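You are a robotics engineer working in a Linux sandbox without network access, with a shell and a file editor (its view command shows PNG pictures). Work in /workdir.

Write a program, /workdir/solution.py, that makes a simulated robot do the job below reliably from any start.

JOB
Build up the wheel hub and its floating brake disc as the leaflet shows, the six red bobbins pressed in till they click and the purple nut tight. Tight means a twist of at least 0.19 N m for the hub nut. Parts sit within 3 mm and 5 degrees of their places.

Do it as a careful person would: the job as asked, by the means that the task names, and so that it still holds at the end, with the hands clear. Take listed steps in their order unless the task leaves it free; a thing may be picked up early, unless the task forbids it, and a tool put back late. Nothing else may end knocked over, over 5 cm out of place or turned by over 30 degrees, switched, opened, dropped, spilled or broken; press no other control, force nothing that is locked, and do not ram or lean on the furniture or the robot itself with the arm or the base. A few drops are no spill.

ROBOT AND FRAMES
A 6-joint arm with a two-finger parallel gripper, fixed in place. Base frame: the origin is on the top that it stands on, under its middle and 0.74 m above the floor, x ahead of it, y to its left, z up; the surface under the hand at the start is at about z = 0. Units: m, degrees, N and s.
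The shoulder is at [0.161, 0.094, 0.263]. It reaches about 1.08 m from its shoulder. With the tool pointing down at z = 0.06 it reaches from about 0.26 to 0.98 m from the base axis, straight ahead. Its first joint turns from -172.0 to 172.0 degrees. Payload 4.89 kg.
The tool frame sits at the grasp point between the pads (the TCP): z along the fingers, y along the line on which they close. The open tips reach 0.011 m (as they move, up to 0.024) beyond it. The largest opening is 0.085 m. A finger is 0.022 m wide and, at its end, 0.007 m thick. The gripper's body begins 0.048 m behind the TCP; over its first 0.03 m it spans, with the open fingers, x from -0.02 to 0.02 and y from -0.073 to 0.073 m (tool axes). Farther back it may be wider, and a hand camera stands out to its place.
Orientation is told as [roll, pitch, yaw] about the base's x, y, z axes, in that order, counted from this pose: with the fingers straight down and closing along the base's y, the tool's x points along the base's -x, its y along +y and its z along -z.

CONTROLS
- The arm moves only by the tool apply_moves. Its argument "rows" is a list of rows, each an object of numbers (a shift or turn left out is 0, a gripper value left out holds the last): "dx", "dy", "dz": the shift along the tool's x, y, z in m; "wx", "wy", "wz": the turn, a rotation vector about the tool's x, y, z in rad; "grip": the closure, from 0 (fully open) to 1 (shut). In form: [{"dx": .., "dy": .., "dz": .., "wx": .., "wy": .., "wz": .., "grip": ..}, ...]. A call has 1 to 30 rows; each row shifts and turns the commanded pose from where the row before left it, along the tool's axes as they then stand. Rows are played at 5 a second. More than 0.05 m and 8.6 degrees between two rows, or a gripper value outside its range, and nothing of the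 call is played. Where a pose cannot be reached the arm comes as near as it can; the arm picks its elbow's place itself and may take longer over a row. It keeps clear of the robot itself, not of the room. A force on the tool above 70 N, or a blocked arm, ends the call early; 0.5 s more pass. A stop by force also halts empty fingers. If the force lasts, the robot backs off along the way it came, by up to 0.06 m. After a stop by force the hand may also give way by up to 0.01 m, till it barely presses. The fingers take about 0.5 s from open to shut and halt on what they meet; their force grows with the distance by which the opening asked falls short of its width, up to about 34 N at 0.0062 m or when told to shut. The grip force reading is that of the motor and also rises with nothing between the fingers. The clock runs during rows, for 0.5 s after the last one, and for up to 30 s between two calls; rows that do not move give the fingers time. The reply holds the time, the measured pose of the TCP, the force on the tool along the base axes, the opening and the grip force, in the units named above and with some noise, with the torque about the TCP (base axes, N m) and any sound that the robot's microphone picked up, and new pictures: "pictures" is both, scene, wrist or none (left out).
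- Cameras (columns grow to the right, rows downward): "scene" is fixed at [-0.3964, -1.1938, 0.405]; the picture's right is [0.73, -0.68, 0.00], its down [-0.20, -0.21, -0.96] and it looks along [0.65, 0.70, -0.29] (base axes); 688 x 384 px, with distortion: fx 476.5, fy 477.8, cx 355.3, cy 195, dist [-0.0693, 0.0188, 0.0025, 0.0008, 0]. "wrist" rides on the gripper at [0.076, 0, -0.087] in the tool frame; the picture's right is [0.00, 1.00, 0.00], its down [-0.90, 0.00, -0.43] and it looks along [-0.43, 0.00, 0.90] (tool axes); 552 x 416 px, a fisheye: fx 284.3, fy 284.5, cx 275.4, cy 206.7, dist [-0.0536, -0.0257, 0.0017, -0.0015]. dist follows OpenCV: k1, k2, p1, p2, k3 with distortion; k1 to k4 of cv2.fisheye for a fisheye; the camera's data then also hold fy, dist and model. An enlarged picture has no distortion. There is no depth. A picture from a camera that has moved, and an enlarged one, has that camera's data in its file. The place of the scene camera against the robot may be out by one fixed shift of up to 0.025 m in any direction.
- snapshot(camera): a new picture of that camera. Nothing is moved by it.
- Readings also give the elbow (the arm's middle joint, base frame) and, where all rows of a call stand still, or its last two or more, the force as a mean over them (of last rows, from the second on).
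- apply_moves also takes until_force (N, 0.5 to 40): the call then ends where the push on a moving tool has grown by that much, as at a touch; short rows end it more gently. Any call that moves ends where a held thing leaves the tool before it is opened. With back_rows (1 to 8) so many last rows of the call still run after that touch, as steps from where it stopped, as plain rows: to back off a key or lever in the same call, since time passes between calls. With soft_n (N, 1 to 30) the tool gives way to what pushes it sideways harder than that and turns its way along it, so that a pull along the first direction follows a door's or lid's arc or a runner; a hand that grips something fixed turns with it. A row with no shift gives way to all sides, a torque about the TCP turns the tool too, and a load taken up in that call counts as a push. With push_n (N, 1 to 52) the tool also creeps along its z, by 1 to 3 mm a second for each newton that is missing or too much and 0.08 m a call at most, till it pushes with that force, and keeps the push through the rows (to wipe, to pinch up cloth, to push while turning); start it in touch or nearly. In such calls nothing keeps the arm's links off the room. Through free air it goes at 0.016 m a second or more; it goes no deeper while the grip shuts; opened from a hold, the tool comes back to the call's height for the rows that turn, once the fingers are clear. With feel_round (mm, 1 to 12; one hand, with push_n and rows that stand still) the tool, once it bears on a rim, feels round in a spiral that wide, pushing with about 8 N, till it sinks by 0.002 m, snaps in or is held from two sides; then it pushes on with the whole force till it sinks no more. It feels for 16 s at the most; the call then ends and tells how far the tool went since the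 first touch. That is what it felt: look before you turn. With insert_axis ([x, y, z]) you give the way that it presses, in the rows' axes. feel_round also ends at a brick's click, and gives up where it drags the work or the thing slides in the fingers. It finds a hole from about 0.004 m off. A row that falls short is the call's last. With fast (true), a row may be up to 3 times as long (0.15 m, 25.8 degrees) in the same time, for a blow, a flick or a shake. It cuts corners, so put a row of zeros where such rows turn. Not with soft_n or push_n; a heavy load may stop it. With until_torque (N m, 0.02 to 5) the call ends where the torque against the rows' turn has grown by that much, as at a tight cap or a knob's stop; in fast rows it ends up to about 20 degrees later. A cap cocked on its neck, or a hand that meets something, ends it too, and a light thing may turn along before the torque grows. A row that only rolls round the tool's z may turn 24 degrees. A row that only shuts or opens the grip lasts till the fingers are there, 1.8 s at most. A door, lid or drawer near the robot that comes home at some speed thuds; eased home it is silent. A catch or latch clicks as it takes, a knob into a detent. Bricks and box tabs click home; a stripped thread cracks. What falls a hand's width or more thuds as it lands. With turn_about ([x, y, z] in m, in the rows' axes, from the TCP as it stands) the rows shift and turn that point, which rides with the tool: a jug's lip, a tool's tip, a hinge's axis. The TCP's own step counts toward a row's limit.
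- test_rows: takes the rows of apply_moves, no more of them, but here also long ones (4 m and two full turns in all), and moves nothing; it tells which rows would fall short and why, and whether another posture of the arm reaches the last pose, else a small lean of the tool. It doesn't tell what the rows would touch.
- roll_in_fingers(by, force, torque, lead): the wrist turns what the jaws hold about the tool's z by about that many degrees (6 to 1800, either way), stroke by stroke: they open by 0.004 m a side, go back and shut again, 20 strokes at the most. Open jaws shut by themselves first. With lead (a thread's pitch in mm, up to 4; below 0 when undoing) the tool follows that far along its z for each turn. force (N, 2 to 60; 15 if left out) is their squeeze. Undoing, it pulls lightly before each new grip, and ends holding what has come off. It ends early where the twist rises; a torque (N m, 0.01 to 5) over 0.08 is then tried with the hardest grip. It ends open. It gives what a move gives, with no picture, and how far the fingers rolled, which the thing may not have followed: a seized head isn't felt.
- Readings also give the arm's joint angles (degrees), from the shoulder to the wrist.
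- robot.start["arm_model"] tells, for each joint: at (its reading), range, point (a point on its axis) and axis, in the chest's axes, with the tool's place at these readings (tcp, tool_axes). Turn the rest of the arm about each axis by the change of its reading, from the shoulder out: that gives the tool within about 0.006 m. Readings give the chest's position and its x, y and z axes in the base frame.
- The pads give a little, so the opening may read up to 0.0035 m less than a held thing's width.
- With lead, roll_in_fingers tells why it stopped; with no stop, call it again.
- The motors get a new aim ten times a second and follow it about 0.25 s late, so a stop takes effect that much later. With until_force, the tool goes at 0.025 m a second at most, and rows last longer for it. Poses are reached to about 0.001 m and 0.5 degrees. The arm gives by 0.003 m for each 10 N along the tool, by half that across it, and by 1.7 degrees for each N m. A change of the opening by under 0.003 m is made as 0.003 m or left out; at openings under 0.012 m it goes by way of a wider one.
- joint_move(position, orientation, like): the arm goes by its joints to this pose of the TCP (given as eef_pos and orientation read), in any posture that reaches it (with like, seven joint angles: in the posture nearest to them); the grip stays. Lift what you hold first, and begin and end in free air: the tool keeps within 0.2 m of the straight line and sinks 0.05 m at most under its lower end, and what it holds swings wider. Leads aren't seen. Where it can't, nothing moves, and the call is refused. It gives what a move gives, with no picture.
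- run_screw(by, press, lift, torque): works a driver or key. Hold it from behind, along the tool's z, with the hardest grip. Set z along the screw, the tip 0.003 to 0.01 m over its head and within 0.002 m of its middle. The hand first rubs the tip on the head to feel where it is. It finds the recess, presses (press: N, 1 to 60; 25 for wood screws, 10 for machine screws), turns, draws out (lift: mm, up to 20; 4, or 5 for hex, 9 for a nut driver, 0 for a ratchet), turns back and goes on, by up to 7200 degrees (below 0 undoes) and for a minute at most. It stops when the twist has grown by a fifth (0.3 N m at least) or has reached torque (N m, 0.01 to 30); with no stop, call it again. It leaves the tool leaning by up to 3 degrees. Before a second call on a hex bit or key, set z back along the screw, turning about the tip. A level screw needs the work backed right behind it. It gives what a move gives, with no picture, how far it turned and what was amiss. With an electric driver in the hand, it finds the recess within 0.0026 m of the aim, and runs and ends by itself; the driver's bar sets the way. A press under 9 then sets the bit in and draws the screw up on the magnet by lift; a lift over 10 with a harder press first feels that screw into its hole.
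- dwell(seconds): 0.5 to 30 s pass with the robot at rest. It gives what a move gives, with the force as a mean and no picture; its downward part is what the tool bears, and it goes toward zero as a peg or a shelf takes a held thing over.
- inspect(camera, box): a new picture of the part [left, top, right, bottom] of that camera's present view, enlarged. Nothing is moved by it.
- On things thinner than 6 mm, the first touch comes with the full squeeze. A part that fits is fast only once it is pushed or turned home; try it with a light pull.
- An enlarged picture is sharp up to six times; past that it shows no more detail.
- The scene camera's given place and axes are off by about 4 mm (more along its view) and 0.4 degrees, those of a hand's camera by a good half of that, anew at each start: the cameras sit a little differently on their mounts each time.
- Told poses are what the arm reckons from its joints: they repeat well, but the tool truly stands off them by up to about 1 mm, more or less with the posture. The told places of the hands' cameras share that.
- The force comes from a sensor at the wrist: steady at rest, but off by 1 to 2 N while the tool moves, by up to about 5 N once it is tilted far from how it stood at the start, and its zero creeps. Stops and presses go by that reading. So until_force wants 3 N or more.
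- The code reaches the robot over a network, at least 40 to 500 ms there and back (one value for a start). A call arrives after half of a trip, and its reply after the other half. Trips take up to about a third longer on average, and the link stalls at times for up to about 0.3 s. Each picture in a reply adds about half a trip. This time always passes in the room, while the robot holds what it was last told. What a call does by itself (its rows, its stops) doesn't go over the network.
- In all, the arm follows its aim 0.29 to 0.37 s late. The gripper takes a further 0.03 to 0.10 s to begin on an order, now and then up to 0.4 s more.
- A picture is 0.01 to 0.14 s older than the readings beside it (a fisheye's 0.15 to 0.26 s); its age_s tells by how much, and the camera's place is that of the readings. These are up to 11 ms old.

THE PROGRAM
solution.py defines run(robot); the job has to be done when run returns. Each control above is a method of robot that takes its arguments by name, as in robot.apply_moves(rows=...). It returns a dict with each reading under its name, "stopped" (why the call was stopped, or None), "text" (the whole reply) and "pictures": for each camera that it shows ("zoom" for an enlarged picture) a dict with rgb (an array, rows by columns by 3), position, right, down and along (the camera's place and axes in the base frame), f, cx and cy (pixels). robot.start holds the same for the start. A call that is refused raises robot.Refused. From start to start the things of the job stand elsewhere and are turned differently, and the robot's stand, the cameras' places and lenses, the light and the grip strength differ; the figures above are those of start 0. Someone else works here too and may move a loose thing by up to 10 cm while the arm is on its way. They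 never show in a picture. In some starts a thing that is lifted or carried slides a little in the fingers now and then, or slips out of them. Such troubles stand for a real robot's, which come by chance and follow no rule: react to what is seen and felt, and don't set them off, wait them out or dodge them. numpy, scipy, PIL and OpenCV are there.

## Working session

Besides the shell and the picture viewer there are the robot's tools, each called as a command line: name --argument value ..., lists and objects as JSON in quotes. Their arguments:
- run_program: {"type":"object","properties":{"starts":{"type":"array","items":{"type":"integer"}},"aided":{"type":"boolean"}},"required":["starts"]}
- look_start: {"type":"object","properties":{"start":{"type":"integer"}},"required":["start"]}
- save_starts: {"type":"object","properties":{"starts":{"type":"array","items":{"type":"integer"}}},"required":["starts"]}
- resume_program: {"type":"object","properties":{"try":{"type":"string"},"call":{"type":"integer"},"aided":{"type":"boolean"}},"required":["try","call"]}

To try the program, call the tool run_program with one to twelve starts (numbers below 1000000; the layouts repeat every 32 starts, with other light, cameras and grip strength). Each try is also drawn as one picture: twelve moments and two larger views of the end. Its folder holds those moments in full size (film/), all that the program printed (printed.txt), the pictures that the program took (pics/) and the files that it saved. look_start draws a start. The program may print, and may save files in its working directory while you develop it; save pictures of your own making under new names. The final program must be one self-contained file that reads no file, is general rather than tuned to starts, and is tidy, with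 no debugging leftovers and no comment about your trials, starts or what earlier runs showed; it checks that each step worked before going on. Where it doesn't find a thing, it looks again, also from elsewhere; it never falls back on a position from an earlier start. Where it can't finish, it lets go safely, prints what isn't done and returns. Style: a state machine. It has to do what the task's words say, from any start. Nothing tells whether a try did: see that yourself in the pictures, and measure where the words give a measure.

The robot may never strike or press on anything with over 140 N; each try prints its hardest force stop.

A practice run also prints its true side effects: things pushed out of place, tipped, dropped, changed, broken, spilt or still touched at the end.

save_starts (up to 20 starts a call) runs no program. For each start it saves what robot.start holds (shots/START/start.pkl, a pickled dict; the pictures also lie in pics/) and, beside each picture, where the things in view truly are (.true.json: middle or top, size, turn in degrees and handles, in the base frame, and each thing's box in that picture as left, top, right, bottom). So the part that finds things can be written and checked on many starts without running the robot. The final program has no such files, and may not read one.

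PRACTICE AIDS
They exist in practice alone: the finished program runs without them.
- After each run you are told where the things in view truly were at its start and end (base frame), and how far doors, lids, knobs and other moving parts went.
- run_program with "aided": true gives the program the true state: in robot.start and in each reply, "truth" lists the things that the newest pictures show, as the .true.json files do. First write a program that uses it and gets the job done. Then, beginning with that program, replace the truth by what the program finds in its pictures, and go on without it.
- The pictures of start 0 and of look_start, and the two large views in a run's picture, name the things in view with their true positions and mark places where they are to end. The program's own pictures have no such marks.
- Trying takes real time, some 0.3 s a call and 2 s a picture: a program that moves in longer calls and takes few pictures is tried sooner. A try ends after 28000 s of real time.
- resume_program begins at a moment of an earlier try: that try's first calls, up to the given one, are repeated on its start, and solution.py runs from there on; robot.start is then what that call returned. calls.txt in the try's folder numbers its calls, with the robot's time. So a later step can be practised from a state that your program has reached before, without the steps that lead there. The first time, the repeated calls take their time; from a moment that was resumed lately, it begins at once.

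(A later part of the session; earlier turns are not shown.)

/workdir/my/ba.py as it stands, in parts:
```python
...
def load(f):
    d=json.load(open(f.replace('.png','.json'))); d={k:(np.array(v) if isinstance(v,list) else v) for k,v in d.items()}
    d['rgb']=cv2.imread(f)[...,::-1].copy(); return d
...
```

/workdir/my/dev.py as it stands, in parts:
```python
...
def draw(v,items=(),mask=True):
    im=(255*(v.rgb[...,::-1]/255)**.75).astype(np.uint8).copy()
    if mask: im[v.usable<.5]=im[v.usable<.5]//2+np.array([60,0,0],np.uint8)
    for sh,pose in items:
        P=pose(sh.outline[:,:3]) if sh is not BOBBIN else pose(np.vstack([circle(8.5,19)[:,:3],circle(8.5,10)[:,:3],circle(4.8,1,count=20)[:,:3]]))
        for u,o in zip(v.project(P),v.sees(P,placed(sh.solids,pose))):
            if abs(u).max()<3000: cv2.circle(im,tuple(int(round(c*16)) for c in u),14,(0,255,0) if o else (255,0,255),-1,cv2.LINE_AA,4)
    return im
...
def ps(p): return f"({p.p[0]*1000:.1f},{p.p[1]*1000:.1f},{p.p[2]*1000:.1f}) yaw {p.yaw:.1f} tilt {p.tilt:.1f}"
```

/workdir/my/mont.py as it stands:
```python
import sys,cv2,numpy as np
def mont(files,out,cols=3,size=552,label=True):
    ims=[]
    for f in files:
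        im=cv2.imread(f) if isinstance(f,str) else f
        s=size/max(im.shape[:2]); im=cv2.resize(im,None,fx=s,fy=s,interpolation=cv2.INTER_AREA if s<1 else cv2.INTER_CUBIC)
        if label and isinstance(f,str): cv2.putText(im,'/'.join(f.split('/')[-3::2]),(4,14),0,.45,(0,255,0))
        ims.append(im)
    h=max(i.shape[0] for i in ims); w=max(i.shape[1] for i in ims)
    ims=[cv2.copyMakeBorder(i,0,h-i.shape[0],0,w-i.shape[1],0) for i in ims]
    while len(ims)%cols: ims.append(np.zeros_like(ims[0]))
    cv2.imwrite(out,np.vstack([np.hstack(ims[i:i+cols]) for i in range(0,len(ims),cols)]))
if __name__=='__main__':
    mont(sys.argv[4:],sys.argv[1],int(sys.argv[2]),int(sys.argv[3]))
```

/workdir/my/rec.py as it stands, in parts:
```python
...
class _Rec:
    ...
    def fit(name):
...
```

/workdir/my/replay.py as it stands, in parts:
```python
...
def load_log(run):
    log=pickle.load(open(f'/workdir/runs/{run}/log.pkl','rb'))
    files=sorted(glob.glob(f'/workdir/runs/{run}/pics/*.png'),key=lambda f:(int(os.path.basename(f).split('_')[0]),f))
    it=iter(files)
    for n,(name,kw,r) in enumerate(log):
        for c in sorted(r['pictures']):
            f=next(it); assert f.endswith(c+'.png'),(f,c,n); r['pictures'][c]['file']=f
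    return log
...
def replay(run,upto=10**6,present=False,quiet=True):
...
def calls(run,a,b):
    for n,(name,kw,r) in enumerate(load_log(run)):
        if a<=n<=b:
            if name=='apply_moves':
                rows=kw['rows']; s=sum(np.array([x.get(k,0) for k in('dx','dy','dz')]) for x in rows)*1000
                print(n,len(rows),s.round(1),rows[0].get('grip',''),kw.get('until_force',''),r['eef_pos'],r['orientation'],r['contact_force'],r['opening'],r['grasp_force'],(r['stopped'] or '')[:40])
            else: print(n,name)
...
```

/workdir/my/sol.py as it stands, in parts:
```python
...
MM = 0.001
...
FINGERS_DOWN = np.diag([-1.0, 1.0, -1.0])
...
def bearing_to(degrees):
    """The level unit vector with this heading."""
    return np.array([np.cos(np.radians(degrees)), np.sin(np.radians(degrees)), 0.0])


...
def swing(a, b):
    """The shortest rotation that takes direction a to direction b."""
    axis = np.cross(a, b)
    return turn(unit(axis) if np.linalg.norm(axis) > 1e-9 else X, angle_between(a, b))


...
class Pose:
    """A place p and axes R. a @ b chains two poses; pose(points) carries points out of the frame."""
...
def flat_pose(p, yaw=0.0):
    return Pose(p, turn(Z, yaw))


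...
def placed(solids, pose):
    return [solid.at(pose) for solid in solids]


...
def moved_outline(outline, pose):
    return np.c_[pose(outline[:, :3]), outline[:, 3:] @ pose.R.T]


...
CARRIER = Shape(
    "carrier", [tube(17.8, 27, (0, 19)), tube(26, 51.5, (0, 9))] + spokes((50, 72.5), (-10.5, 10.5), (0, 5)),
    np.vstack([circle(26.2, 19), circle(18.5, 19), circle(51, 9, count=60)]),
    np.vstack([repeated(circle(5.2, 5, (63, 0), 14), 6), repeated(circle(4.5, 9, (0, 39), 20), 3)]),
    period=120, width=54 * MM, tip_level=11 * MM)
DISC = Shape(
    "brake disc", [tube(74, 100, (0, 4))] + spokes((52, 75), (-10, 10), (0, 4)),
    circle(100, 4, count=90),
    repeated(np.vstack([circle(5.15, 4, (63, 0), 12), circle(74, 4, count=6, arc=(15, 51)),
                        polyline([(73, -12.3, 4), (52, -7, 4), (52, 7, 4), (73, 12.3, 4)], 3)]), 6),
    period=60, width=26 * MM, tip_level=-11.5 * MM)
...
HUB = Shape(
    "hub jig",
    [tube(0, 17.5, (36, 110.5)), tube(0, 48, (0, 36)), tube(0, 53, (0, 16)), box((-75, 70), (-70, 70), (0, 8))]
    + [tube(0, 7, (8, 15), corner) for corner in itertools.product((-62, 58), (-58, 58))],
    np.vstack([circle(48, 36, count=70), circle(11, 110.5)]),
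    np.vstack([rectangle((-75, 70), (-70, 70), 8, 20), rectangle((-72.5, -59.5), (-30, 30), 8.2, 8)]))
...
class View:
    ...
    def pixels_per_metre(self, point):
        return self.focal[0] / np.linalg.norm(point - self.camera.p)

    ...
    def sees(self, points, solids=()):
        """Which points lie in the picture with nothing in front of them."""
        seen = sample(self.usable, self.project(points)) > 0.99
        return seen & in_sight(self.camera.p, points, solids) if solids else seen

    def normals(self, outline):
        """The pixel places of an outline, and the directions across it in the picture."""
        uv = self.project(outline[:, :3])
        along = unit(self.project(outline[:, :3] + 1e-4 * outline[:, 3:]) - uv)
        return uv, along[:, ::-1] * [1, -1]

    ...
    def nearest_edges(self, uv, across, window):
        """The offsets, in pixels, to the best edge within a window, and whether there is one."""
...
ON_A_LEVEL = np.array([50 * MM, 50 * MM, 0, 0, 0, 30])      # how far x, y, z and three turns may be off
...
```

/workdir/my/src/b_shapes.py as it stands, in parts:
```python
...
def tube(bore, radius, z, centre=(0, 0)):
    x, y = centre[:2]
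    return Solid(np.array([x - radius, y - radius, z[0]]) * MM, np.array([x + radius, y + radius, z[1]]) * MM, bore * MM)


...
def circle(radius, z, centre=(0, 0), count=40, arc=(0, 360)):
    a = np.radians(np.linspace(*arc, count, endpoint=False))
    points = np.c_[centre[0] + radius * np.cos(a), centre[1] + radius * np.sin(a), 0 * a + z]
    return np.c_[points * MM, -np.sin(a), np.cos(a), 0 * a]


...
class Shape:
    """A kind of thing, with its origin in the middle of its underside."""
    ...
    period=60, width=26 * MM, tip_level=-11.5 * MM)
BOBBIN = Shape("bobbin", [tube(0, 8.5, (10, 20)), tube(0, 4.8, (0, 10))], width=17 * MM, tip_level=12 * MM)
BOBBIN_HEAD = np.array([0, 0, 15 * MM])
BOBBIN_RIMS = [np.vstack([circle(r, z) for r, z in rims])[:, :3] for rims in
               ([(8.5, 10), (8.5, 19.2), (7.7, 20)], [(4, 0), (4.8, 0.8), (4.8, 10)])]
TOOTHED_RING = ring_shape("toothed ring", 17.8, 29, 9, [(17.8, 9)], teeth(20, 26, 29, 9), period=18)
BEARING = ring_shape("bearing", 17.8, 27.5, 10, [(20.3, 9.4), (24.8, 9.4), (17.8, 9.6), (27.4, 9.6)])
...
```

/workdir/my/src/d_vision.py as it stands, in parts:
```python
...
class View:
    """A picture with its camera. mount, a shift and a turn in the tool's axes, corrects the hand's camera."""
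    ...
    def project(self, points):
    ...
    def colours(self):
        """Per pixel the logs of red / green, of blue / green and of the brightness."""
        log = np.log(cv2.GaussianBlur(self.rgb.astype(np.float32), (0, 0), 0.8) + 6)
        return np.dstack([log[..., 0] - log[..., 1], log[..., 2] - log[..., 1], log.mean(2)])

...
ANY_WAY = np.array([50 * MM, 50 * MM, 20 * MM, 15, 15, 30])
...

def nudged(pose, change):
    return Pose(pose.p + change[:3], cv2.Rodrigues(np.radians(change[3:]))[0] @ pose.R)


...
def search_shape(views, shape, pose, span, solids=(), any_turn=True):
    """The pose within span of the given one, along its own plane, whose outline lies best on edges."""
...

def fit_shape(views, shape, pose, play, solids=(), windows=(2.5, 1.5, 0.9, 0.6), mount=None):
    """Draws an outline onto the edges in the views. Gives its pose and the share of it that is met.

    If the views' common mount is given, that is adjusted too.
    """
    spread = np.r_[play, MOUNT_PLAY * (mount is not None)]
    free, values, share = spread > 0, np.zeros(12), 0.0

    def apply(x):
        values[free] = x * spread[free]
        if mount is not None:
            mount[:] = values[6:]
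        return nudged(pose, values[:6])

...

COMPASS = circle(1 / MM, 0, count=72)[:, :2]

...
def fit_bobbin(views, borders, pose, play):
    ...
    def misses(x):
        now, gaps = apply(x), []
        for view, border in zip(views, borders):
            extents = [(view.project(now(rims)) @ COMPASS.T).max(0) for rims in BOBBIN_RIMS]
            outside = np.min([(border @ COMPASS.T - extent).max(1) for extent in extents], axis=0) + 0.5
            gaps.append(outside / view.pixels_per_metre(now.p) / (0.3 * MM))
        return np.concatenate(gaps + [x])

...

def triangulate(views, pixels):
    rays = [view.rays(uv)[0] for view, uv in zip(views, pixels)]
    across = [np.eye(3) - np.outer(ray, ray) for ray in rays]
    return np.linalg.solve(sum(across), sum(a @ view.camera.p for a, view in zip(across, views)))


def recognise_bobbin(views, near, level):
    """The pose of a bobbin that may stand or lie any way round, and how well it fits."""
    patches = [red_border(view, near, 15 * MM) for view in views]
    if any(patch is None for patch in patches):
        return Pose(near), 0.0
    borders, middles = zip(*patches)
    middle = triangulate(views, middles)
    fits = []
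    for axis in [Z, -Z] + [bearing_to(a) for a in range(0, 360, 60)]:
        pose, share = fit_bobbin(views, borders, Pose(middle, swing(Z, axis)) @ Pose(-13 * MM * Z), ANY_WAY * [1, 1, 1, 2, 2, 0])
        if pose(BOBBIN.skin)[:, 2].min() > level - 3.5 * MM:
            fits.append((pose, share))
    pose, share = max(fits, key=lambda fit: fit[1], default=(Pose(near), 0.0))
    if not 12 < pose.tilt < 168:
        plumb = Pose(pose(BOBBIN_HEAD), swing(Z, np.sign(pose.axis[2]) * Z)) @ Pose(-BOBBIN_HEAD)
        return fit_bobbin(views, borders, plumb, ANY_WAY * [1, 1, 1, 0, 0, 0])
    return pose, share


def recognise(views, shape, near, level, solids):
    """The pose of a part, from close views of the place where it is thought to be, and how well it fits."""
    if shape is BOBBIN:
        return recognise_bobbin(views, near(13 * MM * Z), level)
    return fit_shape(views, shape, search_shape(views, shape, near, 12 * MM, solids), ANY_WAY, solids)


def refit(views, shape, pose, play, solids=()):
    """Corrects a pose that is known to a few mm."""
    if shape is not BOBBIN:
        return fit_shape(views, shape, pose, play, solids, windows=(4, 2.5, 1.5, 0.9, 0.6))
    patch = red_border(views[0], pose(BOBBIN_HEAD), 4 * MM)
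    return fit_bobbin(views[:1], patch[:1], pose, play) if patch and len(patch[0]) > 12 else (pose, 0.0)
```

View /workdir/my/a.png

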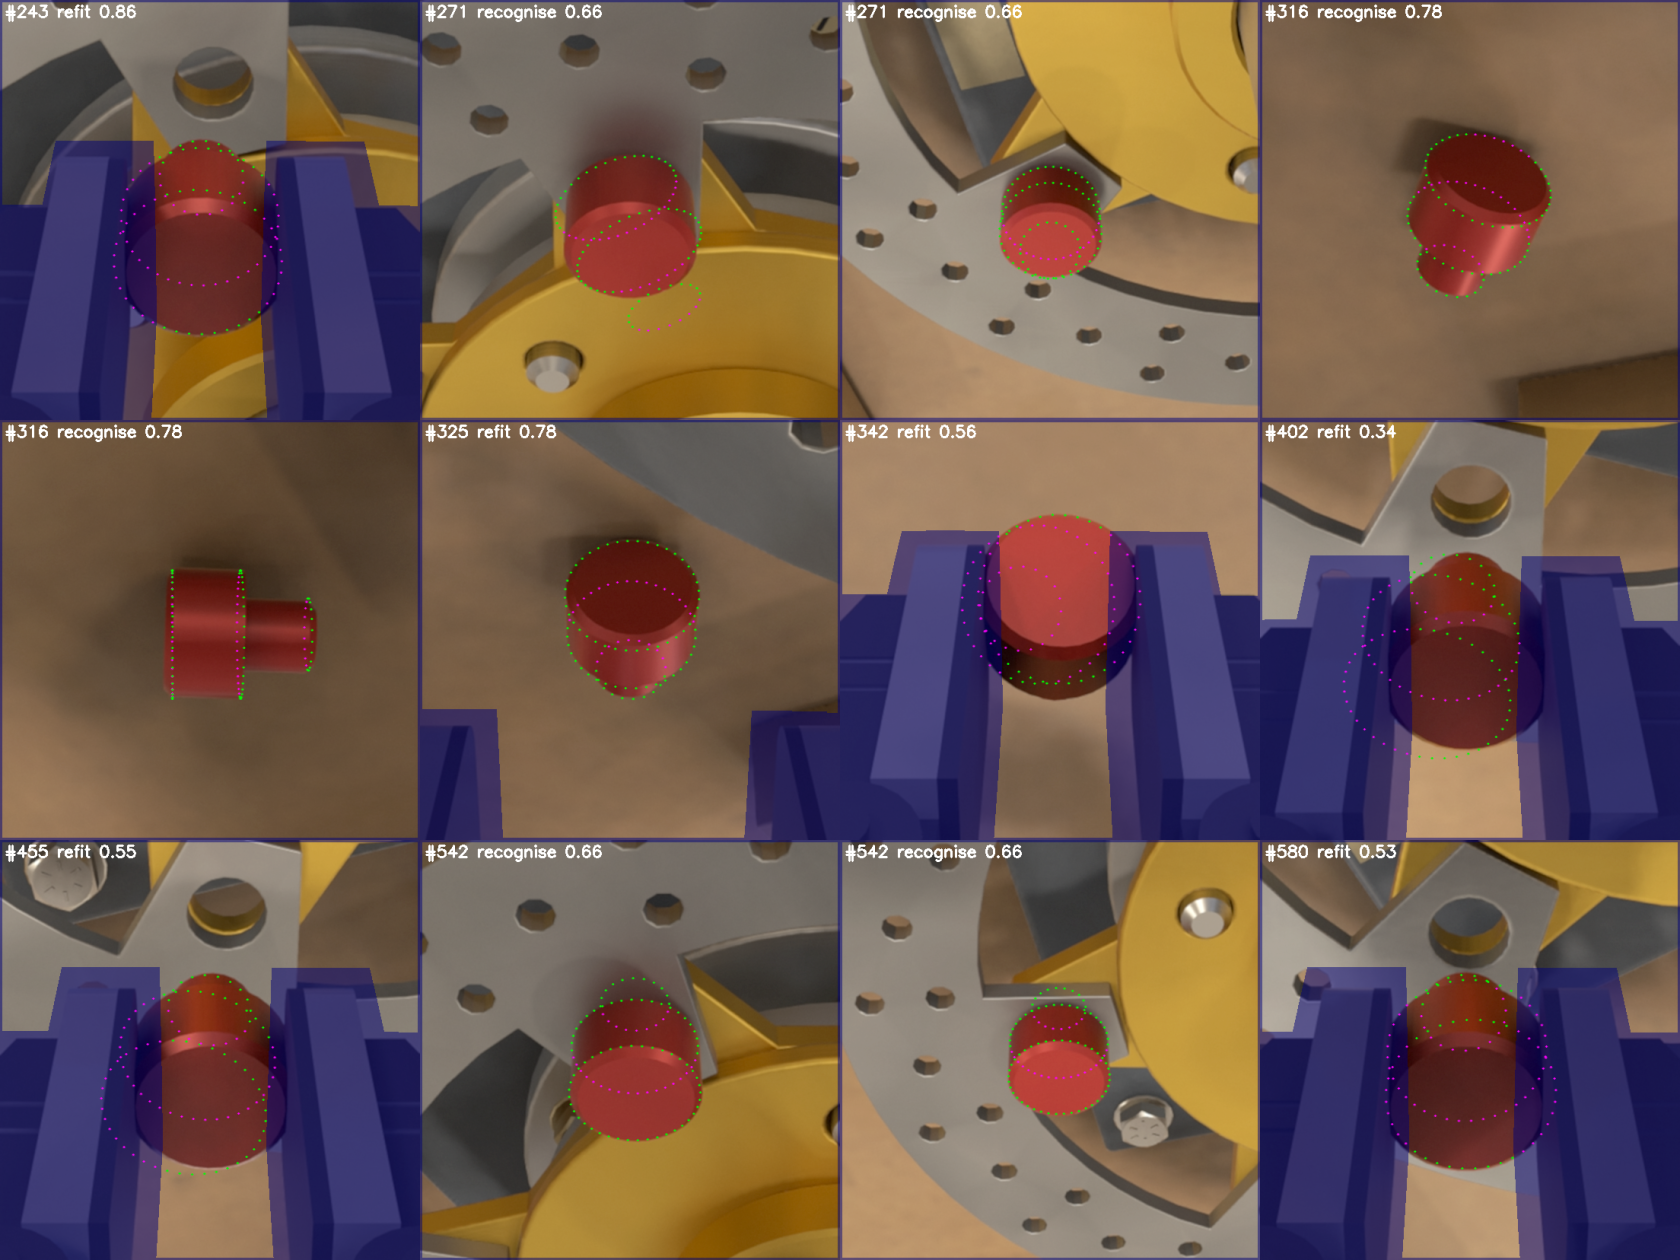

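```bash
cd /workdir && cat > my/moves.py <<'E'
"""moves.py RUN: when each thing truly moved (aided runs)."""
from replay import *
log=load_log(sys.argv[1]); known=[]
for n,(name,kw,r) in enumerate(log):
    for t in (r.get('truth') or []) if r['pictures'] else []:
        if len(sys.argv)>2 and sys.argv[2] not in t['name']: continue
        k=[q for q in known if q[0]['name']==t['name'] and math.dist(q[0]['centre'],t['centre'])<0.003 and abs(q[0].get('tilt',0)-t.get('tilt',0))<8]
        if k: k[0][2]=n
        else: known.append([t,n,n])
for t,a,b in known:
    if b>a+8 or t['centre'][2]<0.02: print(t['name'][-8:],t['centre'],t.get('tilt'),a,b)
E
python3 my/moves.py 017_start1 bobbin; python3 - <<'E'
import sys; sys.path.insert(0,'my')
from replay import *
calls('017_start1',78,97)
print(load_log('017_start1')[344][2]['text'])
E
```

```text
c bobbin [0.422, -0.013, 0.01] 0 0 87
c bobbin [0.533, -0.204, 0.01] 0 0 229
c bobbin [0.456, -0.056, 0.018] 0 0 60
c bobbin [0.572, -0.246, 0.01] 0 0 566
c bobbin [0.501, -0.317, 0.01] 0 0 740
c bobbin [0.762, -0.249, 0.01] 0 0 740
in board [0.417, -0.163, 0.009] 0 0 740
c bobbin [0.382, -0.283, 0.01] 0 87 740
c bobbin [0.368, -0.025, 0.009] 90 91 325
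c bobbin [0.508, -0.117, 0.074] 0 243 694
c bobbin [0.506, -0.117, 0.062] 4 249 700
c bobbin [0.507, -0.118, 0.047] 0 266 720
c bobbin [0.651, -0.187, 0.01] 0 308 391
c bobbin [0.239, -0.291, 0.009] 90 365 740
c bobbin [0.568, -0.101, 0.076] 0 402 516
c bobbin [0.694, -0.084, 0.01] 0 414 441
c bobbin [0.693, -0.142, 0.01] 0 474 500
c bobbin [0.568, -0.101, 0.047] 0 539 740
c bobbin [0.623, -0.21, 0.01] 0 593 621
c bobbin [0.666, -0.17, 0.01] 0 654 680
78 3 [ 0.1  0.5 -0.7]   [0.386, -0.2825, 0.0655] [-1.0, 4.5, -0.1] [-0.7, -0.1, -0.3] 0.0168 42.9 
79 10 [-2.1  0.5 26.9]  7 [0.386, -0.2824, 0.0381] [-1.0, 4.5, -0.1] [-0.6, -0.2, -0.3] 0.0168 43.0 
80 9 [-0.3  0.1  4.1]  5 [0.386, -0.2825, 0.0356] [-1.0, 4.5, -0.1] [-0.7, 0.1, 0.3] 0.0168 42.6 stopped in row 9: the force on the tool 
81 1 [0 0 0] 0.6375000000000001  [0.386, -0.2825, 0.0355] [-1.0, 4.5, -0.1] [-0.6, -0.1, -0.4] 0.0311 0.1 
82 5 [  2.3  -0.5 -29.8]   [0.3859, -0.2826, 0.0655] [-1.0, 4.5, -0.1] [0.1, -0.4, -1.1] 0.0311 0.1 
83 test_rows
84 27 [166.  187.1 -43.6]   [0.4257, 0.0047, 0.0796] [0.1, -16.4, -105.1] [0.3, 0.0, 0.2] 0.0311 0.1 
85 5 [1.7 0.  5.7]   [0.4259, 0.0048, 0.0738] [0.1, -16.4, -105.1] [0.4, 0.2, 0.2] 0.0311 0.0 
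86 1 [0 0 0] 0.0  [0.4259, 0.0048, 0.0738] [0.1, -16.4, -105.1] [0.3, 0.0, 0.2] 0.0848 0.0 
87 inspect
88 test_rows
89 30 [ -5.7 -19.2   1.7]   [0.4188, -0.0216, 0.0739] [0.0, -16.6, 46.8] [-1.6, -0.3, 0.8] 0.0848 0.0 
90 13 [ 4.6 -1.4 -1.4]   [0.4179, -0.0264, 0.0743] [-0.1, -16.6, 74.9] [-1.4, -0.6, -0.4] 0.0848 0.0 
91 inspect
92 test_rows
93 4 [-11.1   0.  -37.6]   [0.4169, -0.0264, 0.1131] [-0.1, -16.6, 74.9] [-1.7, -0.5, -0.4] 0.0848 0.0 
94 30 [-8.8  6.6  2.6]   [0.4291, -0.0173, 0.1132] [0.1, -16.4, -77.5] [0.6, 0.3, 0.6] 0.0848 0.1 
95 24 [ 8.2  2.5 -2.4]   [0.4373, -0.0113, 0.113] [0.3, -16.4, 180.0] [0.7, -0.1, -0.9] 0.0848 0.0 
96 6 [11.1  0.  37.6]   [0.4376, -0.0113, 0.0743] [0.3, -16.4, 180.0] [0.1, -0.2, -1.5] 0.0848 0.1 
97 inspect
time: 730.3
eef_pos: [0.272, -0.312, 0.0618]
orientation: [12.0, 47.6, -116.1]
contact_force: [-4.1, -2.0, 1.1]
moment: [0.11, -0.35, -0.15]
opening: 0.0
grasp_force: 30.7
joint angles: [-95.7, 26.9, 0.0, 127.4, 111.8, 63.5, 15.2]
elbow: [0.0481, -0.192, 0.642]
joints allow a turn about the tool's z of: [160.0, -190.0]
chest position: [0.0001, 0.0, 0.263]
chest axes: [[1.0, 0.0, 0.0], [0.0, 1.0, 0.0], [0.0, 0.0, 1.0]]
stopped in row 7: the held thing left the tool; the commanded pose is now the measured one
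```

```bash
cd /workdir && cat > my/ed.py <<'E'
def sub(f,a,b):
    p='/workdir/my/src/'+f if not f.startswith('my/') else '/workdir/'+f
    s=open(p).read(); assert s.count(a)==1,(f,s.count(a),a); open(p,'w').write(s.replace(a,b))
def between(f,a,b,new):
    """replace from the start of a up to (not including) b"""
    p='/workdir/my/src/'+f if not f.startswith('my/') else '/workdir/'+f
    s=open(p).read(); assert s.count(a)==1,(f,s.count(a),a); i=s.index(a); j=s.index(b,i+1) if b else len(s); open(p,'w').write(s[:i]+new+s[j:])
E
python3 - <<'E'
import sys; sys.path.insert(0,'/workdir/my')
from ed import *
between('b_shapes.py','BOBBIN = Shape(','TOOTHED_RING =','''BOBBIN_RIMS = [np.vstack([circle(r, z) for r, z in rims]) for rims in
               ([(8.5, 10), (8.5, 19.2), (7.7, 20)], [(4.8, 0.8), (4, 0), (4.8, 10)])]      # of its head and of its stem
BOBBIN = Shape("bobbin", [tube(0, 8.5, (10, 19.2)), tube(0, 7.7, (19, 20)), tube(0, 4.8, (0.8, 10)), tube(0, 4, (0, 1))],
               np.vstack([BOBBIN_RIMS[0], BOBBIN_RIMS[1][:40]]), width=17 * MM, tip_level=12 * MM)
BOBBIN_HEAD = np.array([0, 0, 15 * MM])
''')
sub('d_vision.py','view.project(now(rims))','view.project(now(rims[:, :3]))')
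sub('d_vision.py','''def nudged(pose, change):
    return Pose(pose.p + change[:3], cv2.Rodrigues(np.radians(change[3:]))[0] @ pose.R)
''','''def nudged(pose, change, axes):
    return Pose(pose.p + axes @ change[:3], cv2.Rodrigues(axes @ np.radians(change[3:]))[0] @ pose.R)
''')
sub('d_vision.py','''windows=(2.5, 1.5, 0.9, 0.6), mount=None):
    """Draws an outline onto the edges in the views. Gives its pose and the share of it that is met.

    If the views' common mount is given, that is adjusted too.
''','''windows=(2.5, 1.5, 0.9, 0.6), axes=np.eye(3), mount=None):
    """Draws an outline onto the edges in the views. Gives its pose and the share of it that is met.

    play is told along the given axes. If the views' common mount is given, that is adjusted too.
''')
sub('d_vision.py','return nudged(pose, values[:6])','return nudged(pose, values[:6], axes)')
E
cat > my/t2.py <<'E'
from replay import *
import pickle
m=replay('017_start1')
out=[]
for n,name,views,shape,pose,r,a,k in m.FITS:
    out.append((n,name,[(v.rgb,v.told.p,v.told.R,v.focal,v.centre,v.model,v.dist,v.tool.p,v.tool.R,v.opening,v.mount.copy()) for v in views],shape.name,(pose.p,pose.R),(r[0].p,r[0].R,r[1])))
pickle.dump(out,open('/tmp/fits17.pkl','wb'))
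E
python3 my/t2.py
cat >> my/dev.py <<'E'
def unpack(v):
    rgb,p,R,f,c,model,dist,tp,tR,op,mount=v
    return View(dict(rgb=rgb,position=p,right=R[:,0],down=R[:,1],along=R[:,2],f=f[0],fy=f[1],cx=c[0],cy=c[1],model=model,dist=dist),Pose(tp,tR),op,mount)
E
cat > my/t3.py <<'E'
from dev import *
F=pickle.load(open('/tmp/fits17.pkl','rb')); seen=set(); ims=[]
for n,name,views,sn,pose,r in F:
    if sn!='bobbin' or name!='refit' or n in seen: continue
    seen.add(n); v=unpack(views[0]); pose=Pose(*pose)
    if v.opening>0.02 or pose.tilt>30: continue
    if n!=342:
        pose=v.tool@Pose((0,0,0.0358),FINGERS_DOWN)
    y=v.tool.R[:,1]; axes=np.array([np.cross(y,pose.axis),y,pose.axis]).T
    s=''
    for play in ([3,1,0,0,0,0],[3,1,0,0,4,0],[3,1,2,0,0,0],[3,1,2,0,4,0]):
        play=np.array(play)*[MM,MM,MM,1,1,1]
        p0=search_shape([v],BOBBIN,pose,5*MM,any_turn=False)
        p,sh=fit_shape([v],BOBBIN,p0,play,windows=(1.2,0.7,0.45),axes=axes)
        d=(p.p-pose.p)@axes*1000; a=np.degrees(Rotation.from_matrix(p.R@pose.R.T).as_rotvec()@axes)[1]
        s+=f' | {d[0]:5.2f} {d[1]:5.2f} {d[2]:5.2f} a{a:5.1f} s{sh:.2f}'
    print(n,s); ims.append(draw(v,[(BOBBIN,p)]))
mont(ims[:12],'my/a.png',4,420)
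E
python3 my/t3.py
```

```text
74  | -1.00 -0.27 -0.00 a  0.0 s0.48 | -0.41 -0.19 -0.00 a -1.7 s0.59 |  1.08 -0.20 -2.65 a  0.0 s0.58 |  0.56 -0.19 -1.60 a -1.3 s0.69
77  | -1.02 -0.40 -0.00 a  0.0 s0.48 | -0.45 -0.34  0.00 a -1.6 s0.62 |  1.10 -0.31 -2.78 a  0.0 s0.61 |  0.58 -0.33 -1.73 a -1.3 s0.69
243  | -0.47 -0.78  0.00 a  0.0 s0.51 | -0.08 -0.80 -0.00 a -1.4 s0.54 |  1.20 -0.77 -2.29 a  0.0 s0.63 |  0.75 -0.77 -1.39 a -1.1 s0.64
246  | -0.54 -0.97 -0.00 a  0.0 s0.56 | -0.09 -0.86 -0.00 a -1.5 s0.52 |  1.26 -0.78 -2.41 a  0.0 s0.61 |  0.87 -0.78 -1.61 a -1.1 s0.63
249  | -0.26 -0.85 -0.00 a  0.0 s0.58 |  0.16 -0.73 -0.00 a -1.3 s0.68 |  1.23 -0.71 -1.89 a  0.0 s0.65 |  0.85 -0.69 -1.10 a -1.1 s0.72
342  | -0.08  1.34 -0.00 a  0.0 s0.61 |  0.23  1.39  0.00 a -1.3 s0.65 |  0.00  1.35  0.19 a  0.0 s0.57 |  0.10  1.38 -0.33 a -1.4 s0.66
402  | -0.86  0.03  0.00 a  0.0 s0.44 | -0.51  0.12  0.00 a -1.1 s0.62 |  0.73  0.11 -2.13 a  0.0 s0.64 |  0.38  0.12 -1.45 a -0.8 s0.73
455  |  0.20 -0.66  0.00 a  0.0 s0.46 |  0.80 -0.42 -0.00 a -1.6 s0.51 |  2.65 -0.38 -3.21 a  0.0 s0.63 |  2.14 -0.39 -2.25 a -1.1 s0.69
513  | -0.44 -0.33  0.00 a  0.0 s0.52 |  0.01 -0.21  0.00 a -1.6 s0.58 |  1.15 -0.21 -2.06 a  0.0 s0.60 |  1.14 -0.22 -1.94 a -0.3 s0.60
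516  | -0.38 -0.32  0.00 a  0.0 s0.53 |  0.08 -0.35 -0.00 a -1.6 s0.62 |  1.19 -0.33 -2.03 a  0.0 s0.61 |  0.76 -0.33 -1.12 a -1.3 s0.67
522  | -0.33 -0.43 -0.00 a  0.0 s0.48 |  0.07 -0.42 -0.00 a -1.4 s0.62 |  1.23 -0.38 -2.11 a  0.0 s0.63 |  0.85 -0.40 -1.27 a -1.2 s0.67
580  |  0.26  0.44 -0.00 a  0.0 s0.57 |  0.59  0.42 -0.00 a -1.1 s0.63 |  1.51  0.40 -1.61 a  0.0 s0.62 |  1.12  0.40 -0.87 a -0.9 s0.68
635  | -0.46  0.44  0.00 a  0.0 s0.52 |  0.00  0.55  0.00 a -1.6 s0.68 |  0.87  0.50 -1.72 a  0.0 s0.58 |  0.48  0.52 -0.81 a -1.4 s0.71
691  |  0.62 -0.39  0.00 a  0.0 s0.55 |  1.06 -0.37  0.00 a -1.5 s0.61 |  2.18 -0.34 -1.98 a  0.0 s0.60 |  1.69 -0.35 -1.00 a -1.3 s0.66
694  |  0.27 -0.42  0.00 a  0.0 s0.57 |  0.76 -0.39 -0.00 a -1.6 s0.61 |  1.90 -0.36 -2.05 a  0.0 s0.60 |  1.48 -0.38 -1.17 a -1.3 s0.67
700  |  0.37 -0.60  0.00 a  0.0 s0.54 |  0.90 -0.47 -0.00 a -1.5 s0.57 |  2.23 -0.47 -2.35 a  0.0 s0.62 |  2.25 -0.48 -2.30 a -0.2 s0.62
```

```bash
cd /workdir && cat > my/t3.py <<'E'
from dev import *
F=pickle.load(open('/tmp/fits17.pkl','rb')); seen=set(); obs=[]
for n,name,views,sn,pose,r in F:
    if sn!='bobbin' or n in seen: continue
    seen.add(n); V=[unpack(v) for v in views]; pose=Pose(*pose); res=Pose(*r[:2])
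    if name=='refit' and V[0].opening<0.02:
        if pose.tilt>30 or n==342: continue
        pose=V[0].tool@Pose((0,0,0.0358),FINGERS_DOWN)
        pose,_=fit_shape(V,BOBBIN,search_shape(V,BOBBIN,pose,5*MM,any_turn=False),ON_A_LEVEL,windows=(1.2,.7,.45))
        obs.append((n,V,pose,'hand'))
    elif r[2]>0.68 and (res.tilt<1 or 80<res.tilt<100) and res.p[2]<0.02: obs.append((n,V,res,name))
print(len(obs))
def circles(q): # R, head bottom z, chamfer z, top r, top z, stem r, stem chamfer z
    return [circle(q[0],q[1]),circle(q[0],q[2]),circle(q[3],q[4]),circle(q[5],q[6])]
q=np.array([8.5,10,19.2,7.7,20,4.8,.8])
for it in range(3):
    pairs=[]
    for k,(n,V,pose,kind) in enumerate(obs):
        E=moved_outline(np.vstack(circles(q)),pose)
        for v in V:
            uv,ac=v.normals(E); sc=v.pixels_per_metre(pose.p)*MM
            off,fd=v.nearest_edges(uv,ac,max(2,0.35*sc)); use=fd&v.sees(E[:,:3],placed(BOBBIN.solids,pose))
            pairs.append((k,v,use,(uv+off[:,None]*ac)[use],ac[use],sc))
    def P(k,x):
        n,V,pose,kind=obs[k]; d=x[7+5*k:12+5*k]
        return nudged(pose,np.r_[d[:3]*MM,d[3:],0],np.eye(3))
    def res(x):
        C=np.vstack(circles(x[:7]))[:,:3]; out=[]
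        for k,v,use,t,ac,sc in pairs: out.append(((v.project(P(k,x)(C[use]))-t)*ac).sum(1)/sc/0.05)
        return np.concatenate(out)
    def allres(x):
        pri=[]
        for k,(n,V,pose,kind) in enumerate(obs):
            d=x[7+5*k:12+5*k]; ly=pose.tilt>50
            pri.append([d[2]/(0.05 if len(V)==1 else 2),d[3]/(3 if ly else .02),d[4]/(3 if ly else .02)])
        return np.r_[res(x),np.ravel(pri),(x[4]-20)/0.001]
    x=least_squares(allres,np.r_[q,np.zeros(5*len(obs))],loss='soft_l1').x; q=x[:7]
    obs=[(n,V,P(k,x),kind) for k,(n,V,pose,kind) in enumerate(obs)]
    print(q,np.median(abs(res(np.r_[q,0*x[7:]])))*0.05)
for kind in('hand','refit','recognise'):
    s=[[] for _ in range(4)]
    C=np.vstack(circles(q))[:,:3]
    for k,v,use,t,ac,sc in pairs:
        if obs[k][3]!=kind: continue
        g=((v.project(obs[k][2](C[use]))-t)*ac).sum(1)/sc; idx=np.nonzero(use)[0]//40
        for j in range(4): s[j]+=list(g[idx==j])
    print(kind,[(len(a),round(np.median(a),3),round(np.median(abs(np.array(a))),3)) for a in s if a])
print([round(o[2].p[2]*1000,1) for o in obs if o[3]=='recognise'])
E
python3 my/t3.py
```

```text
33
[ 8.5201  9.8863 18.8736  7.5599 20.      4.6655  0.8263] 0.05311511206759465
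[ 8.5162  9.8579 18.8481  7.546  20.0001  4.7203  1.1835] 0.045751004695301835
[ 8.5148  9.8602 18.851   7.5441 20.0001  4.7686  1.3005] 0.04469070011440272
hand [(94, np.float64(0.009), np.float64(0.032)), (235, np.float64(-0.031), np.float64(0.052)), (266, np.float64(0.003), np.float64(0.044)), (224, np.float64(0.01), np.float64(0.042))]
refit [(197, np.float64(-0.011), np.float64(0.028)), (358, np.float64(0.011), np.float64(0.02)), (223, np.float64(-0.004), np.float64(0.039)), (82, np.float64(0.059), np.float64(0.07))]
recognise [(341, np.float64(-0.018), np.float64(0.049)), (675, np.float64(0.007), np.float64(0.055)), (534, np.float64(-0.002), np.float64(0.072)), (373, np.float64(-0.022), np.float64(0.055))]
[np.float64(7.7), np.float64(-0.3), np.float64(8.5), np.float64(-0.5), np.float64(-0.2), np.float64(-0.1), np.float64(-0.5), np.float64(-0.7), np.float64(-0.3)]
```

```bash
cd /workdir && python3 - <<'E'
import sys; sys.path.insert(0,'/workdir/my')
from ed import *
between('b_shapes.py','BOBBIN_RIMS = [','BOBBIN_HEAD =','''BOBBIN_RIMS = [np.vstack([circle(r, z) for r, z in rims]) for rims in
               ([(8.5, 9.9), (8.5, 18.85), (7.55, 20)], [(4.8, 1.35), (3.6, 0), (4.8, 10)])]      # of its head and of its stem
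BOBBIN = Shape("bobbin", [tube(0, 8.5, (10, 18.9)), tube(0, 7.5, (18, 20)), tube(0, 4.8, (1.3, 10)), tube(0, 3.6, (0, 2))],
               np.vstack([BOBBIN_RIMS[0], BOBBIN_RIMS[1][:40]]), width=17 * MM, tip_level=12 * MM)
''')
E
cat > my/t3.py <<'E'
from dev import *
F=pickle.load(open('/tmp/fits17.pkl','rb')); seen=set(); ims=[]
for n,name,views,sn,pose,r in F:
    if sn!='bobbin' or name!='refit' or n in seen: continue
    seen.add(n); v=unpack(views[0]); pose=Pose(*pose)
    if v.opening>0.02:
        p,sh=fit_shape([v],BOBBIN,search_shape([v],BOBBIN,pose,4*MM,any_turn=False),ON_A_LEVEL*[1,1,0,0,0,0],windows=(1.2,.7,.45))
        print(n,'hover',((p.p-r[0])*1000).round(2),round(sh,2),round(r[2],2)); continue
    if pose.tilt>30: continue
    if n!=342:
        pose=v.tool@Pose((0,0,0.0358),FINGERS_DOWN)
    y=v.tool.R[:,1]; axes=np.array([np.cross(y,pose.axis),y,pose.axis]).T
    s=''
    for play in ([3,1,0,0,0,0],[3,1,0,0,4,0],[3,1,2,0,0,0],[3,1,2,0,4,0]):
        play=np.array(play)*[MM,MM,MM,1,1,1]
        p0=search_shape([v],BOBBIN,pose,5*MM,any_turn=False)
        p,sh=fit_shape([v],BOBBIN,p0,play,windows=(1.2,0.7,0.45),axes=axes)
        d=(p.p-pose.p)@axes*1000; a=np.degrees(Rotation.from_matrix(p.R@pose.R.T).as_rotvec()@axes)[1]
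        s+=f' | {d[0]:5.2f} {d[1]:5.2f} {d[2]:5.2f} a{a:5.1f} s{sh:.2f}'
    print(n,s); ims.append(draw(v,[(BOBBIN,p)]))
mont(ims[:12],'my/a.png',4,420)
E
python3 my/t3.py
```

```text
60 hover [0.09 0.02 0.  ] 0.76 0.91
74  | -0.81 -0.21 -0.00 a  0.0 s0.79 | -0.75 -0.20  0.00 a -0.2 s0.78 | -0.47 -0.20 -0.49 a  0.0 s0.78 | -0.45 -0.20 -0.46 a -0.2 s0.78
77  | -0.87 -0.34 -0.00 a  0.0 s0.82 | -0.82 -0.34  0.00 a -0.2 s0.80 | -0.41 -0.32 -0.69 a  0.0 s0.82 | -0.40 -0.33 -0.66 a -0.1 s0.79
229 hover [0.04 0.04 0.  ] 0.84 0.78
243  | -0.45 -0.77 -0.00 a  0.0 s0.82 | -0.42 -0.78 -0.00 a -0.1 s0.82 | -0.42 -0.77 -0.05 a  0.0 s0.80 | -0.34 -0.77 -0.14 a -0.1 s0.80
246  | -0.47 -0.82 -0.00 a  0.0 s0.82 | -0.44 -0.82  0.00 a -0.1 s0.82 | -0.24 -0.81 -0.35 a  0.0 s0.83 | -0.25 -0.81 -0.30 a -0.1 s0.82
249  | -0.13 -0.72 -0.00 a  0.0 s0.88 | -0.14 -0.72 -0.00 a  0.0 s0.88 | -0.17 -0.71  0.06 a  0.0 s0.89 | -0.22 -0.73  0.13 a  0.0 s0.89
275 hover [-0.91  1.7  -0.59] 0.3 0.58
325 hover [-0.39 -0.11 -0.69] 0.55 0.78
342  | -0.28  1.58  0.00 a  0.0 s0.63 |  0.35  1.52  0.00 a -1.8 s0.91 | -0.43  1.58 -0.29 a  0.0 s0.62 |  0.54  1.52  0.41 a -1.8 s0.91
391 hover [ 0.05 -0.01  0.  ] 0.71 0.78
402  | -0.75  0.12 -0.00 a  0.0 s0.83 | -0.84  0.10 -0.00 a  0.3 s0.83 | -0.57  0.11 -0.27 a  0.0 s0.85 | -0.65  0.12 -0.31 a  0.4 s0.85
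441 hover [0.06 0.03 0.  ] 0.76 0.76
455  |  0.38 -0.45 -0.00 a  0.0 s0.82 |  0.39 -0.45 -0.00 a -0.1 s0.83 |  1.12 -0.41 -1.10 a  0.0 s0.85 |  1.10 -0.42 -1.09 a  0.1 s0.85
500 hover [-0.03  0.08  0.  ] 0.76 0.77
513  | -0.37 -0.25  0.00 a  0.0 s0.80 | -0.30 -0.25  0.00 a -0.3 s0.76 | -0.44 -0.25  0.10 a  0.0 s0.77 | -0.42 -0.25  0.18 a -0.3 s0.77
516  | -0.30 -0.35 -0.00 a  0.0 s0.82 | -0.24 -0.37 -0.00 a -0.2 s0.83 | -0.45 -0.36  0.22 a  0.0 s0.83 | -0.42 -0.36  0.29 a -0.3 s0.83
522  | -0.29 -0.42  0.00 a  0.0 s0.80 | -0.25 -0.43  0.00 a -0.2 s0.83 | -0.23 -0.42 -0.10 a  0.0 s0.82 | -0.23 -0.42 -0.04 a -0.1 s0.82
566 hover [ 0.03 -0.03  0.  ] 0.75 0.81
580  |  0.34  0.41  0.00 a  0.0 s0.80 |  0.29  0.41  0.00 a  0.2 s0.83 |  0.02  0.42  0.47 a  0.0 s0.83 |  0.02  0.42  0.41 a  0.2 s0.83
621 hover [-0.01 -0.04  0.  ] 0.74 0.78
635  | -0.37  0.53 -0.00 a  0.0 s0.82 | -0.32  0.53  0.00 a -0.2 s0.80 | -0.66  0.54  0.44 a  0.0 s0.78 | -0.64  0.56  0.54 a -0.3 s0.78
680 hover [-0.01  0.08  0.  ] 0.73 0.8
691  |  0.71 -0.34  0.00 a  0.0 s0.83 |  0.75 -0.34  0.00 a -0.1 s0.80 |  0.56 -0.35  0.23 a  0.0 s0.83 |  0.56 -0.35  0.30 a -0.2 s0.83
694  |  0.38 -0.36 -0.00 a  0.0 s0.80 |  0.43 -0.36 -0.00 a -0.2 s0.79 |  0.35 -0.36  0.04 a  0.0 s0.79 |  0.37 -0.36  0.09 a -0.2 s0.80
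700  |  0.50 -0.48  0.00 a  0.0 s0.82 |  0.54 -0.49 -0.00 a -0.1 s0.82 |  0.74 -0.47 -0.35 a  0.0 s0.80 |  0.76 -0.48 -0.34 a -0.1 s0.80
720 hover [ 0.23 -1.02  0.  ] 0.31 0.64
```

```bash
cd /workdir && python3 - <<'E'
import sys; sys.path.insert(0,'/workdir/my')
from ed import *
between('d_vision.py','COMPASS = circle','def triangulate','''def refit(views, shape, pose, play, solids=(), axes=np.eye(3)):
    """Corrects a pose that is known to a few mm."""
    windows = np.geomspace(max(1.2, 45 * shape.radius), 0.5, 4)
    return fit_shape(views, shape, search_shape(views, shape, pose, 5 * MM, solids, any_turn=False), play, solids, windows, axes)


COMPASS = circle(1 / MM, 0, count=72)[:, :2]


def red_border(view, near):
    """The pixel places round the red patch that lies nearest to a point, or None."""
    red = (view.colours[..., 0] > 0.68) & (view.colours[..., 0] + 0.6 * view.colours[..., 1] > 0.6)
    red = cv2.morphologyEx(red.astype(np.uint8), cv2.MORPH_OPEN, np.ones((5, 5)))
    scale, centre = view.pixels_per_metre(near), view.project(near)
    patches = [c for c in cv2.findContours(red, cv2.RETR_EXTERNAL, cv2.CHAIN_APPROX_NONE)[0]
               if cv2.contourArea(c) > (7 * MM * scale) ** 2]
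    patch = max(patches, key=lambda c: cv2.pointPolygonTest(c, tuple(centre), True), default=None)
    if patch is None or cv2.pointPolygonTest(patch, tuple(centre), True) < -15 * MM * scale:
        return None
    return patch[::max(1, len(patch) // 90), 0].astype(float)


def fit_silhouette(views, borders, head):
    """Draws a bobbin's silhouette onto red borders, starting from a pose of its head."""
    def pose_at(x):
        return nudged(head, np.r_[x * [20 * MM, 20 * MM, 20 * MM, 30, 30], 0], head.R) @ Pose(-BOBBIN_HEAD)

    def misses(x):
        now, gaps = pose_at(x), []
        for view, border in zip(views, borders):
            extents = [(view.project(now(rims[:, :3])) @ COMPASS.T).max(0) for rims in BOBBIN_RIMS]
            outside = np.min([(border @ COMPASS.T - extent).max(1) for extent in extents], axis=0) + 0.5
            gaps.append(outside / view.pixels_per_metre(now.p) / (0.3 * MM))
        return np.concatenate(gaps + [x])

    x = np.zeros(5)
    for width in (6, 1):
        x = least_squares(misses, x, loss="cauchy", f_scale=width, max_nfev=25, x_scale="jac").x
    return pose_at(x)


''')
between('d_vision.py','def recognise_bobbin','def recognise(','''def recognise_bobbin(views, near, level, solids):
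    """The pose of a bobbin that may stand or lie any way round, and how well it fits."""
    borders = [red_border(view, near) for view in views]
    if any(border is None for border in borders):
        return Pose(near), 0.0
    middle = triangulate(views, [border.mean(0) for border in borders])
    starts = [Pose(middle + 2 * MM * axis, swing(Z, axis)) for axis in [Z, -Z] + [bearing_to(a) for a in range(0, 360, 60)]]
    guesses = [fit_silhouette(views, borders, start) for start in starts]
    guesses += [Pose(guess(BOBBIN_HEAD), start.R) @ Pose(-BOBBIN_HEAD) for guess, start in zip(guesses[:2], starts)]
    fits = [fit_shape(views, BOBBIN, guess, ANY_WAY * [1, 1, 1, 1, 1, 0], solids, windows=(1.2, 0.7, 0.5)) for guess in guesses]
    fits = [(pose, share) for pose, share in fits if pose(BOBBIN.skin)[:, 2].min() > level - 2.5 * MM]
    return max(fits, key=lambda fit: fit[1], default=(Pose(near), 0.0))


''')
sub('d_vision.py','recognise_bobbin(views, near(13 * MM * Z), level)','recognise_bobbin(views, near(13 * MM * Z), level, solids)')
s=open('my/src/d_vision.py').read()
i=s.rindex('def refit('); open('my/src/d_vision.py','w').write(s[:i])
E
tail -12 my/src/d_vision.py; cat > my/t3.py <<'E'
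from dev import *
import time
F=pickle.load(open('/tmp/fits17.pkl','rb')); ims=[]
hub=flat_pose([.5237,-.0567,-.0003],45.2)
disc=placed(DISC.solids,flat_pose([.5236,-.0568,.041],74.9))+placed(CARRIER.solids,flat_pose([.5237,-.0564,.0355],75))+placed(HUB.solids,hub)
for n,name,views,sn,pose,r in F:
    if sn!='bobbin' or name!='recognise': continue
    V=[unpack(v) for v in views]; pose=Pose(*pose); t=time.time()
    p,sh=recognise(V,BOBBIN,pose,-0.0003,disc if n>200 else placed(HUB.solids,hub))
    print(n,ps(p),round(sh,2),'was',ps(Pose(*r[:2])),round(r[2],2),round(time.time()-t,1))
E
python3 my/t3.py
```

```text
    fits = [fit_shape(views, BOBBIN, guess, ANY_WAY * [1, 1, 1, 1, 1, 0], solids, windows=(1.2, 0.7, 0.5)) for guess in guesses]
    fits = [(pose, share) for pose, share in fits if pose(BOBBIN.skin)[:, 2].min() > level - 2.5 * MM]
    return max(fits, key=lambda fit: fit[1], default=(Pose(near), 0.0))


def recognise(views, shape, near, level, solids):
    """The pose of a part, from close views of the place where it is thought to be, and how well it fits."""
    if shape is BOBBIN:
        return recognise_bobbin(views, near(13 * MM * Z), level, solids)
    return fit_shape(views, shape, search_shape(views, shape, near, 12 * MM, solids), ANY_WAY, solids)


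56 (456.4,-56.0,7.7) yaw 0.0 tilt 0.1 0.89 was (456.5,-56.0,7.5) yaw 0.0 tilt 0.0 0.81 1.1
91 (421.7,-10.7,12.7) yaw 0.0 tilt 0.0 0.0 was (421.7,-10.7,12.7) yaw 0.0 tilt 0.0 0.0 0.0
97 (421.7,-10.7,12.7) yaw 0.0 tilt 0.0 0.0 was (421.7,-10.7,12.7) yaw 0.0 tilt 0.0 0.0 0.0
225 (534.0,-204.2,-0.3) yaw 0.0 tilt 0.7 0.66 was (534.0,-204.2,-0.5) yaw 0.0 tilt 0.0 0.71 1.0
271 (506.9,-117.8,36.4) yaw -0.0 tilt 0.1 0.87 was (504.2,-113.3,63.8) yaw -182.1 tilt 157.3 0.66 1.1
316 (358.9,-28.0,8.5) yaw 12.9 tilt 89.6 0.76 was (359.0,-27.9,8.4) yaw 10.4 tilt 88.1 0.78 1.1
387 (651.8,-187.0,-0.5) yaw 0.0 tilt 0.2 0.8 was (651.9,-187.0,-0.8) yaw 0.0 tilt 0.0 0.75 1.0
437 (694.0,-84.5,-0.2) yaw -0.0 tilt 0.4 0.74 was (694.0,-84.4,-0.5) yaw 0.0 tilt 0.0 0.71 1.1
496 (693.6,-142.1,-0.1) yaw 0.0 tilt 0.2 0.8 was (693.6,-142.0,-0.4) yaw 0.0 tilt 0.0 0.76 0.9
542 (568.5,-100.9,36.5) yaw -0.0 tilt 0.3 0.85 was (568.7,-100.8,36.1) yaw 0.0 tilt 0.0 0.66 1.2
562 (572.5,-246.4,-0.5) yaw -0.0 tilt 0.1 0.88 was (572.5,-246.4,-0.8) yaw 0.0 tilt 0.0 0.74 1.0
617 (623.0,-210.8,-0.7) yaw 0.0 tilt 0.1 0.85 was (623.0,-210.9,-1.0) yaw 0.0 tilt 0.0 0.72 1.0
676 (666.9,-169.9,-0.3) yaw 0.0 tilt 0.2 0.8 was (666.9,-169.8,-0.6) yaw 0.0 tilt 0.0 0.77 1.0
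716 (507.7,-117.9,36.4) yaw 0.0 tilt 0.3 0.86 was (509.2,-123.6,63.7) yaw -181.3 tilt 156.3 0.67 1.1
```

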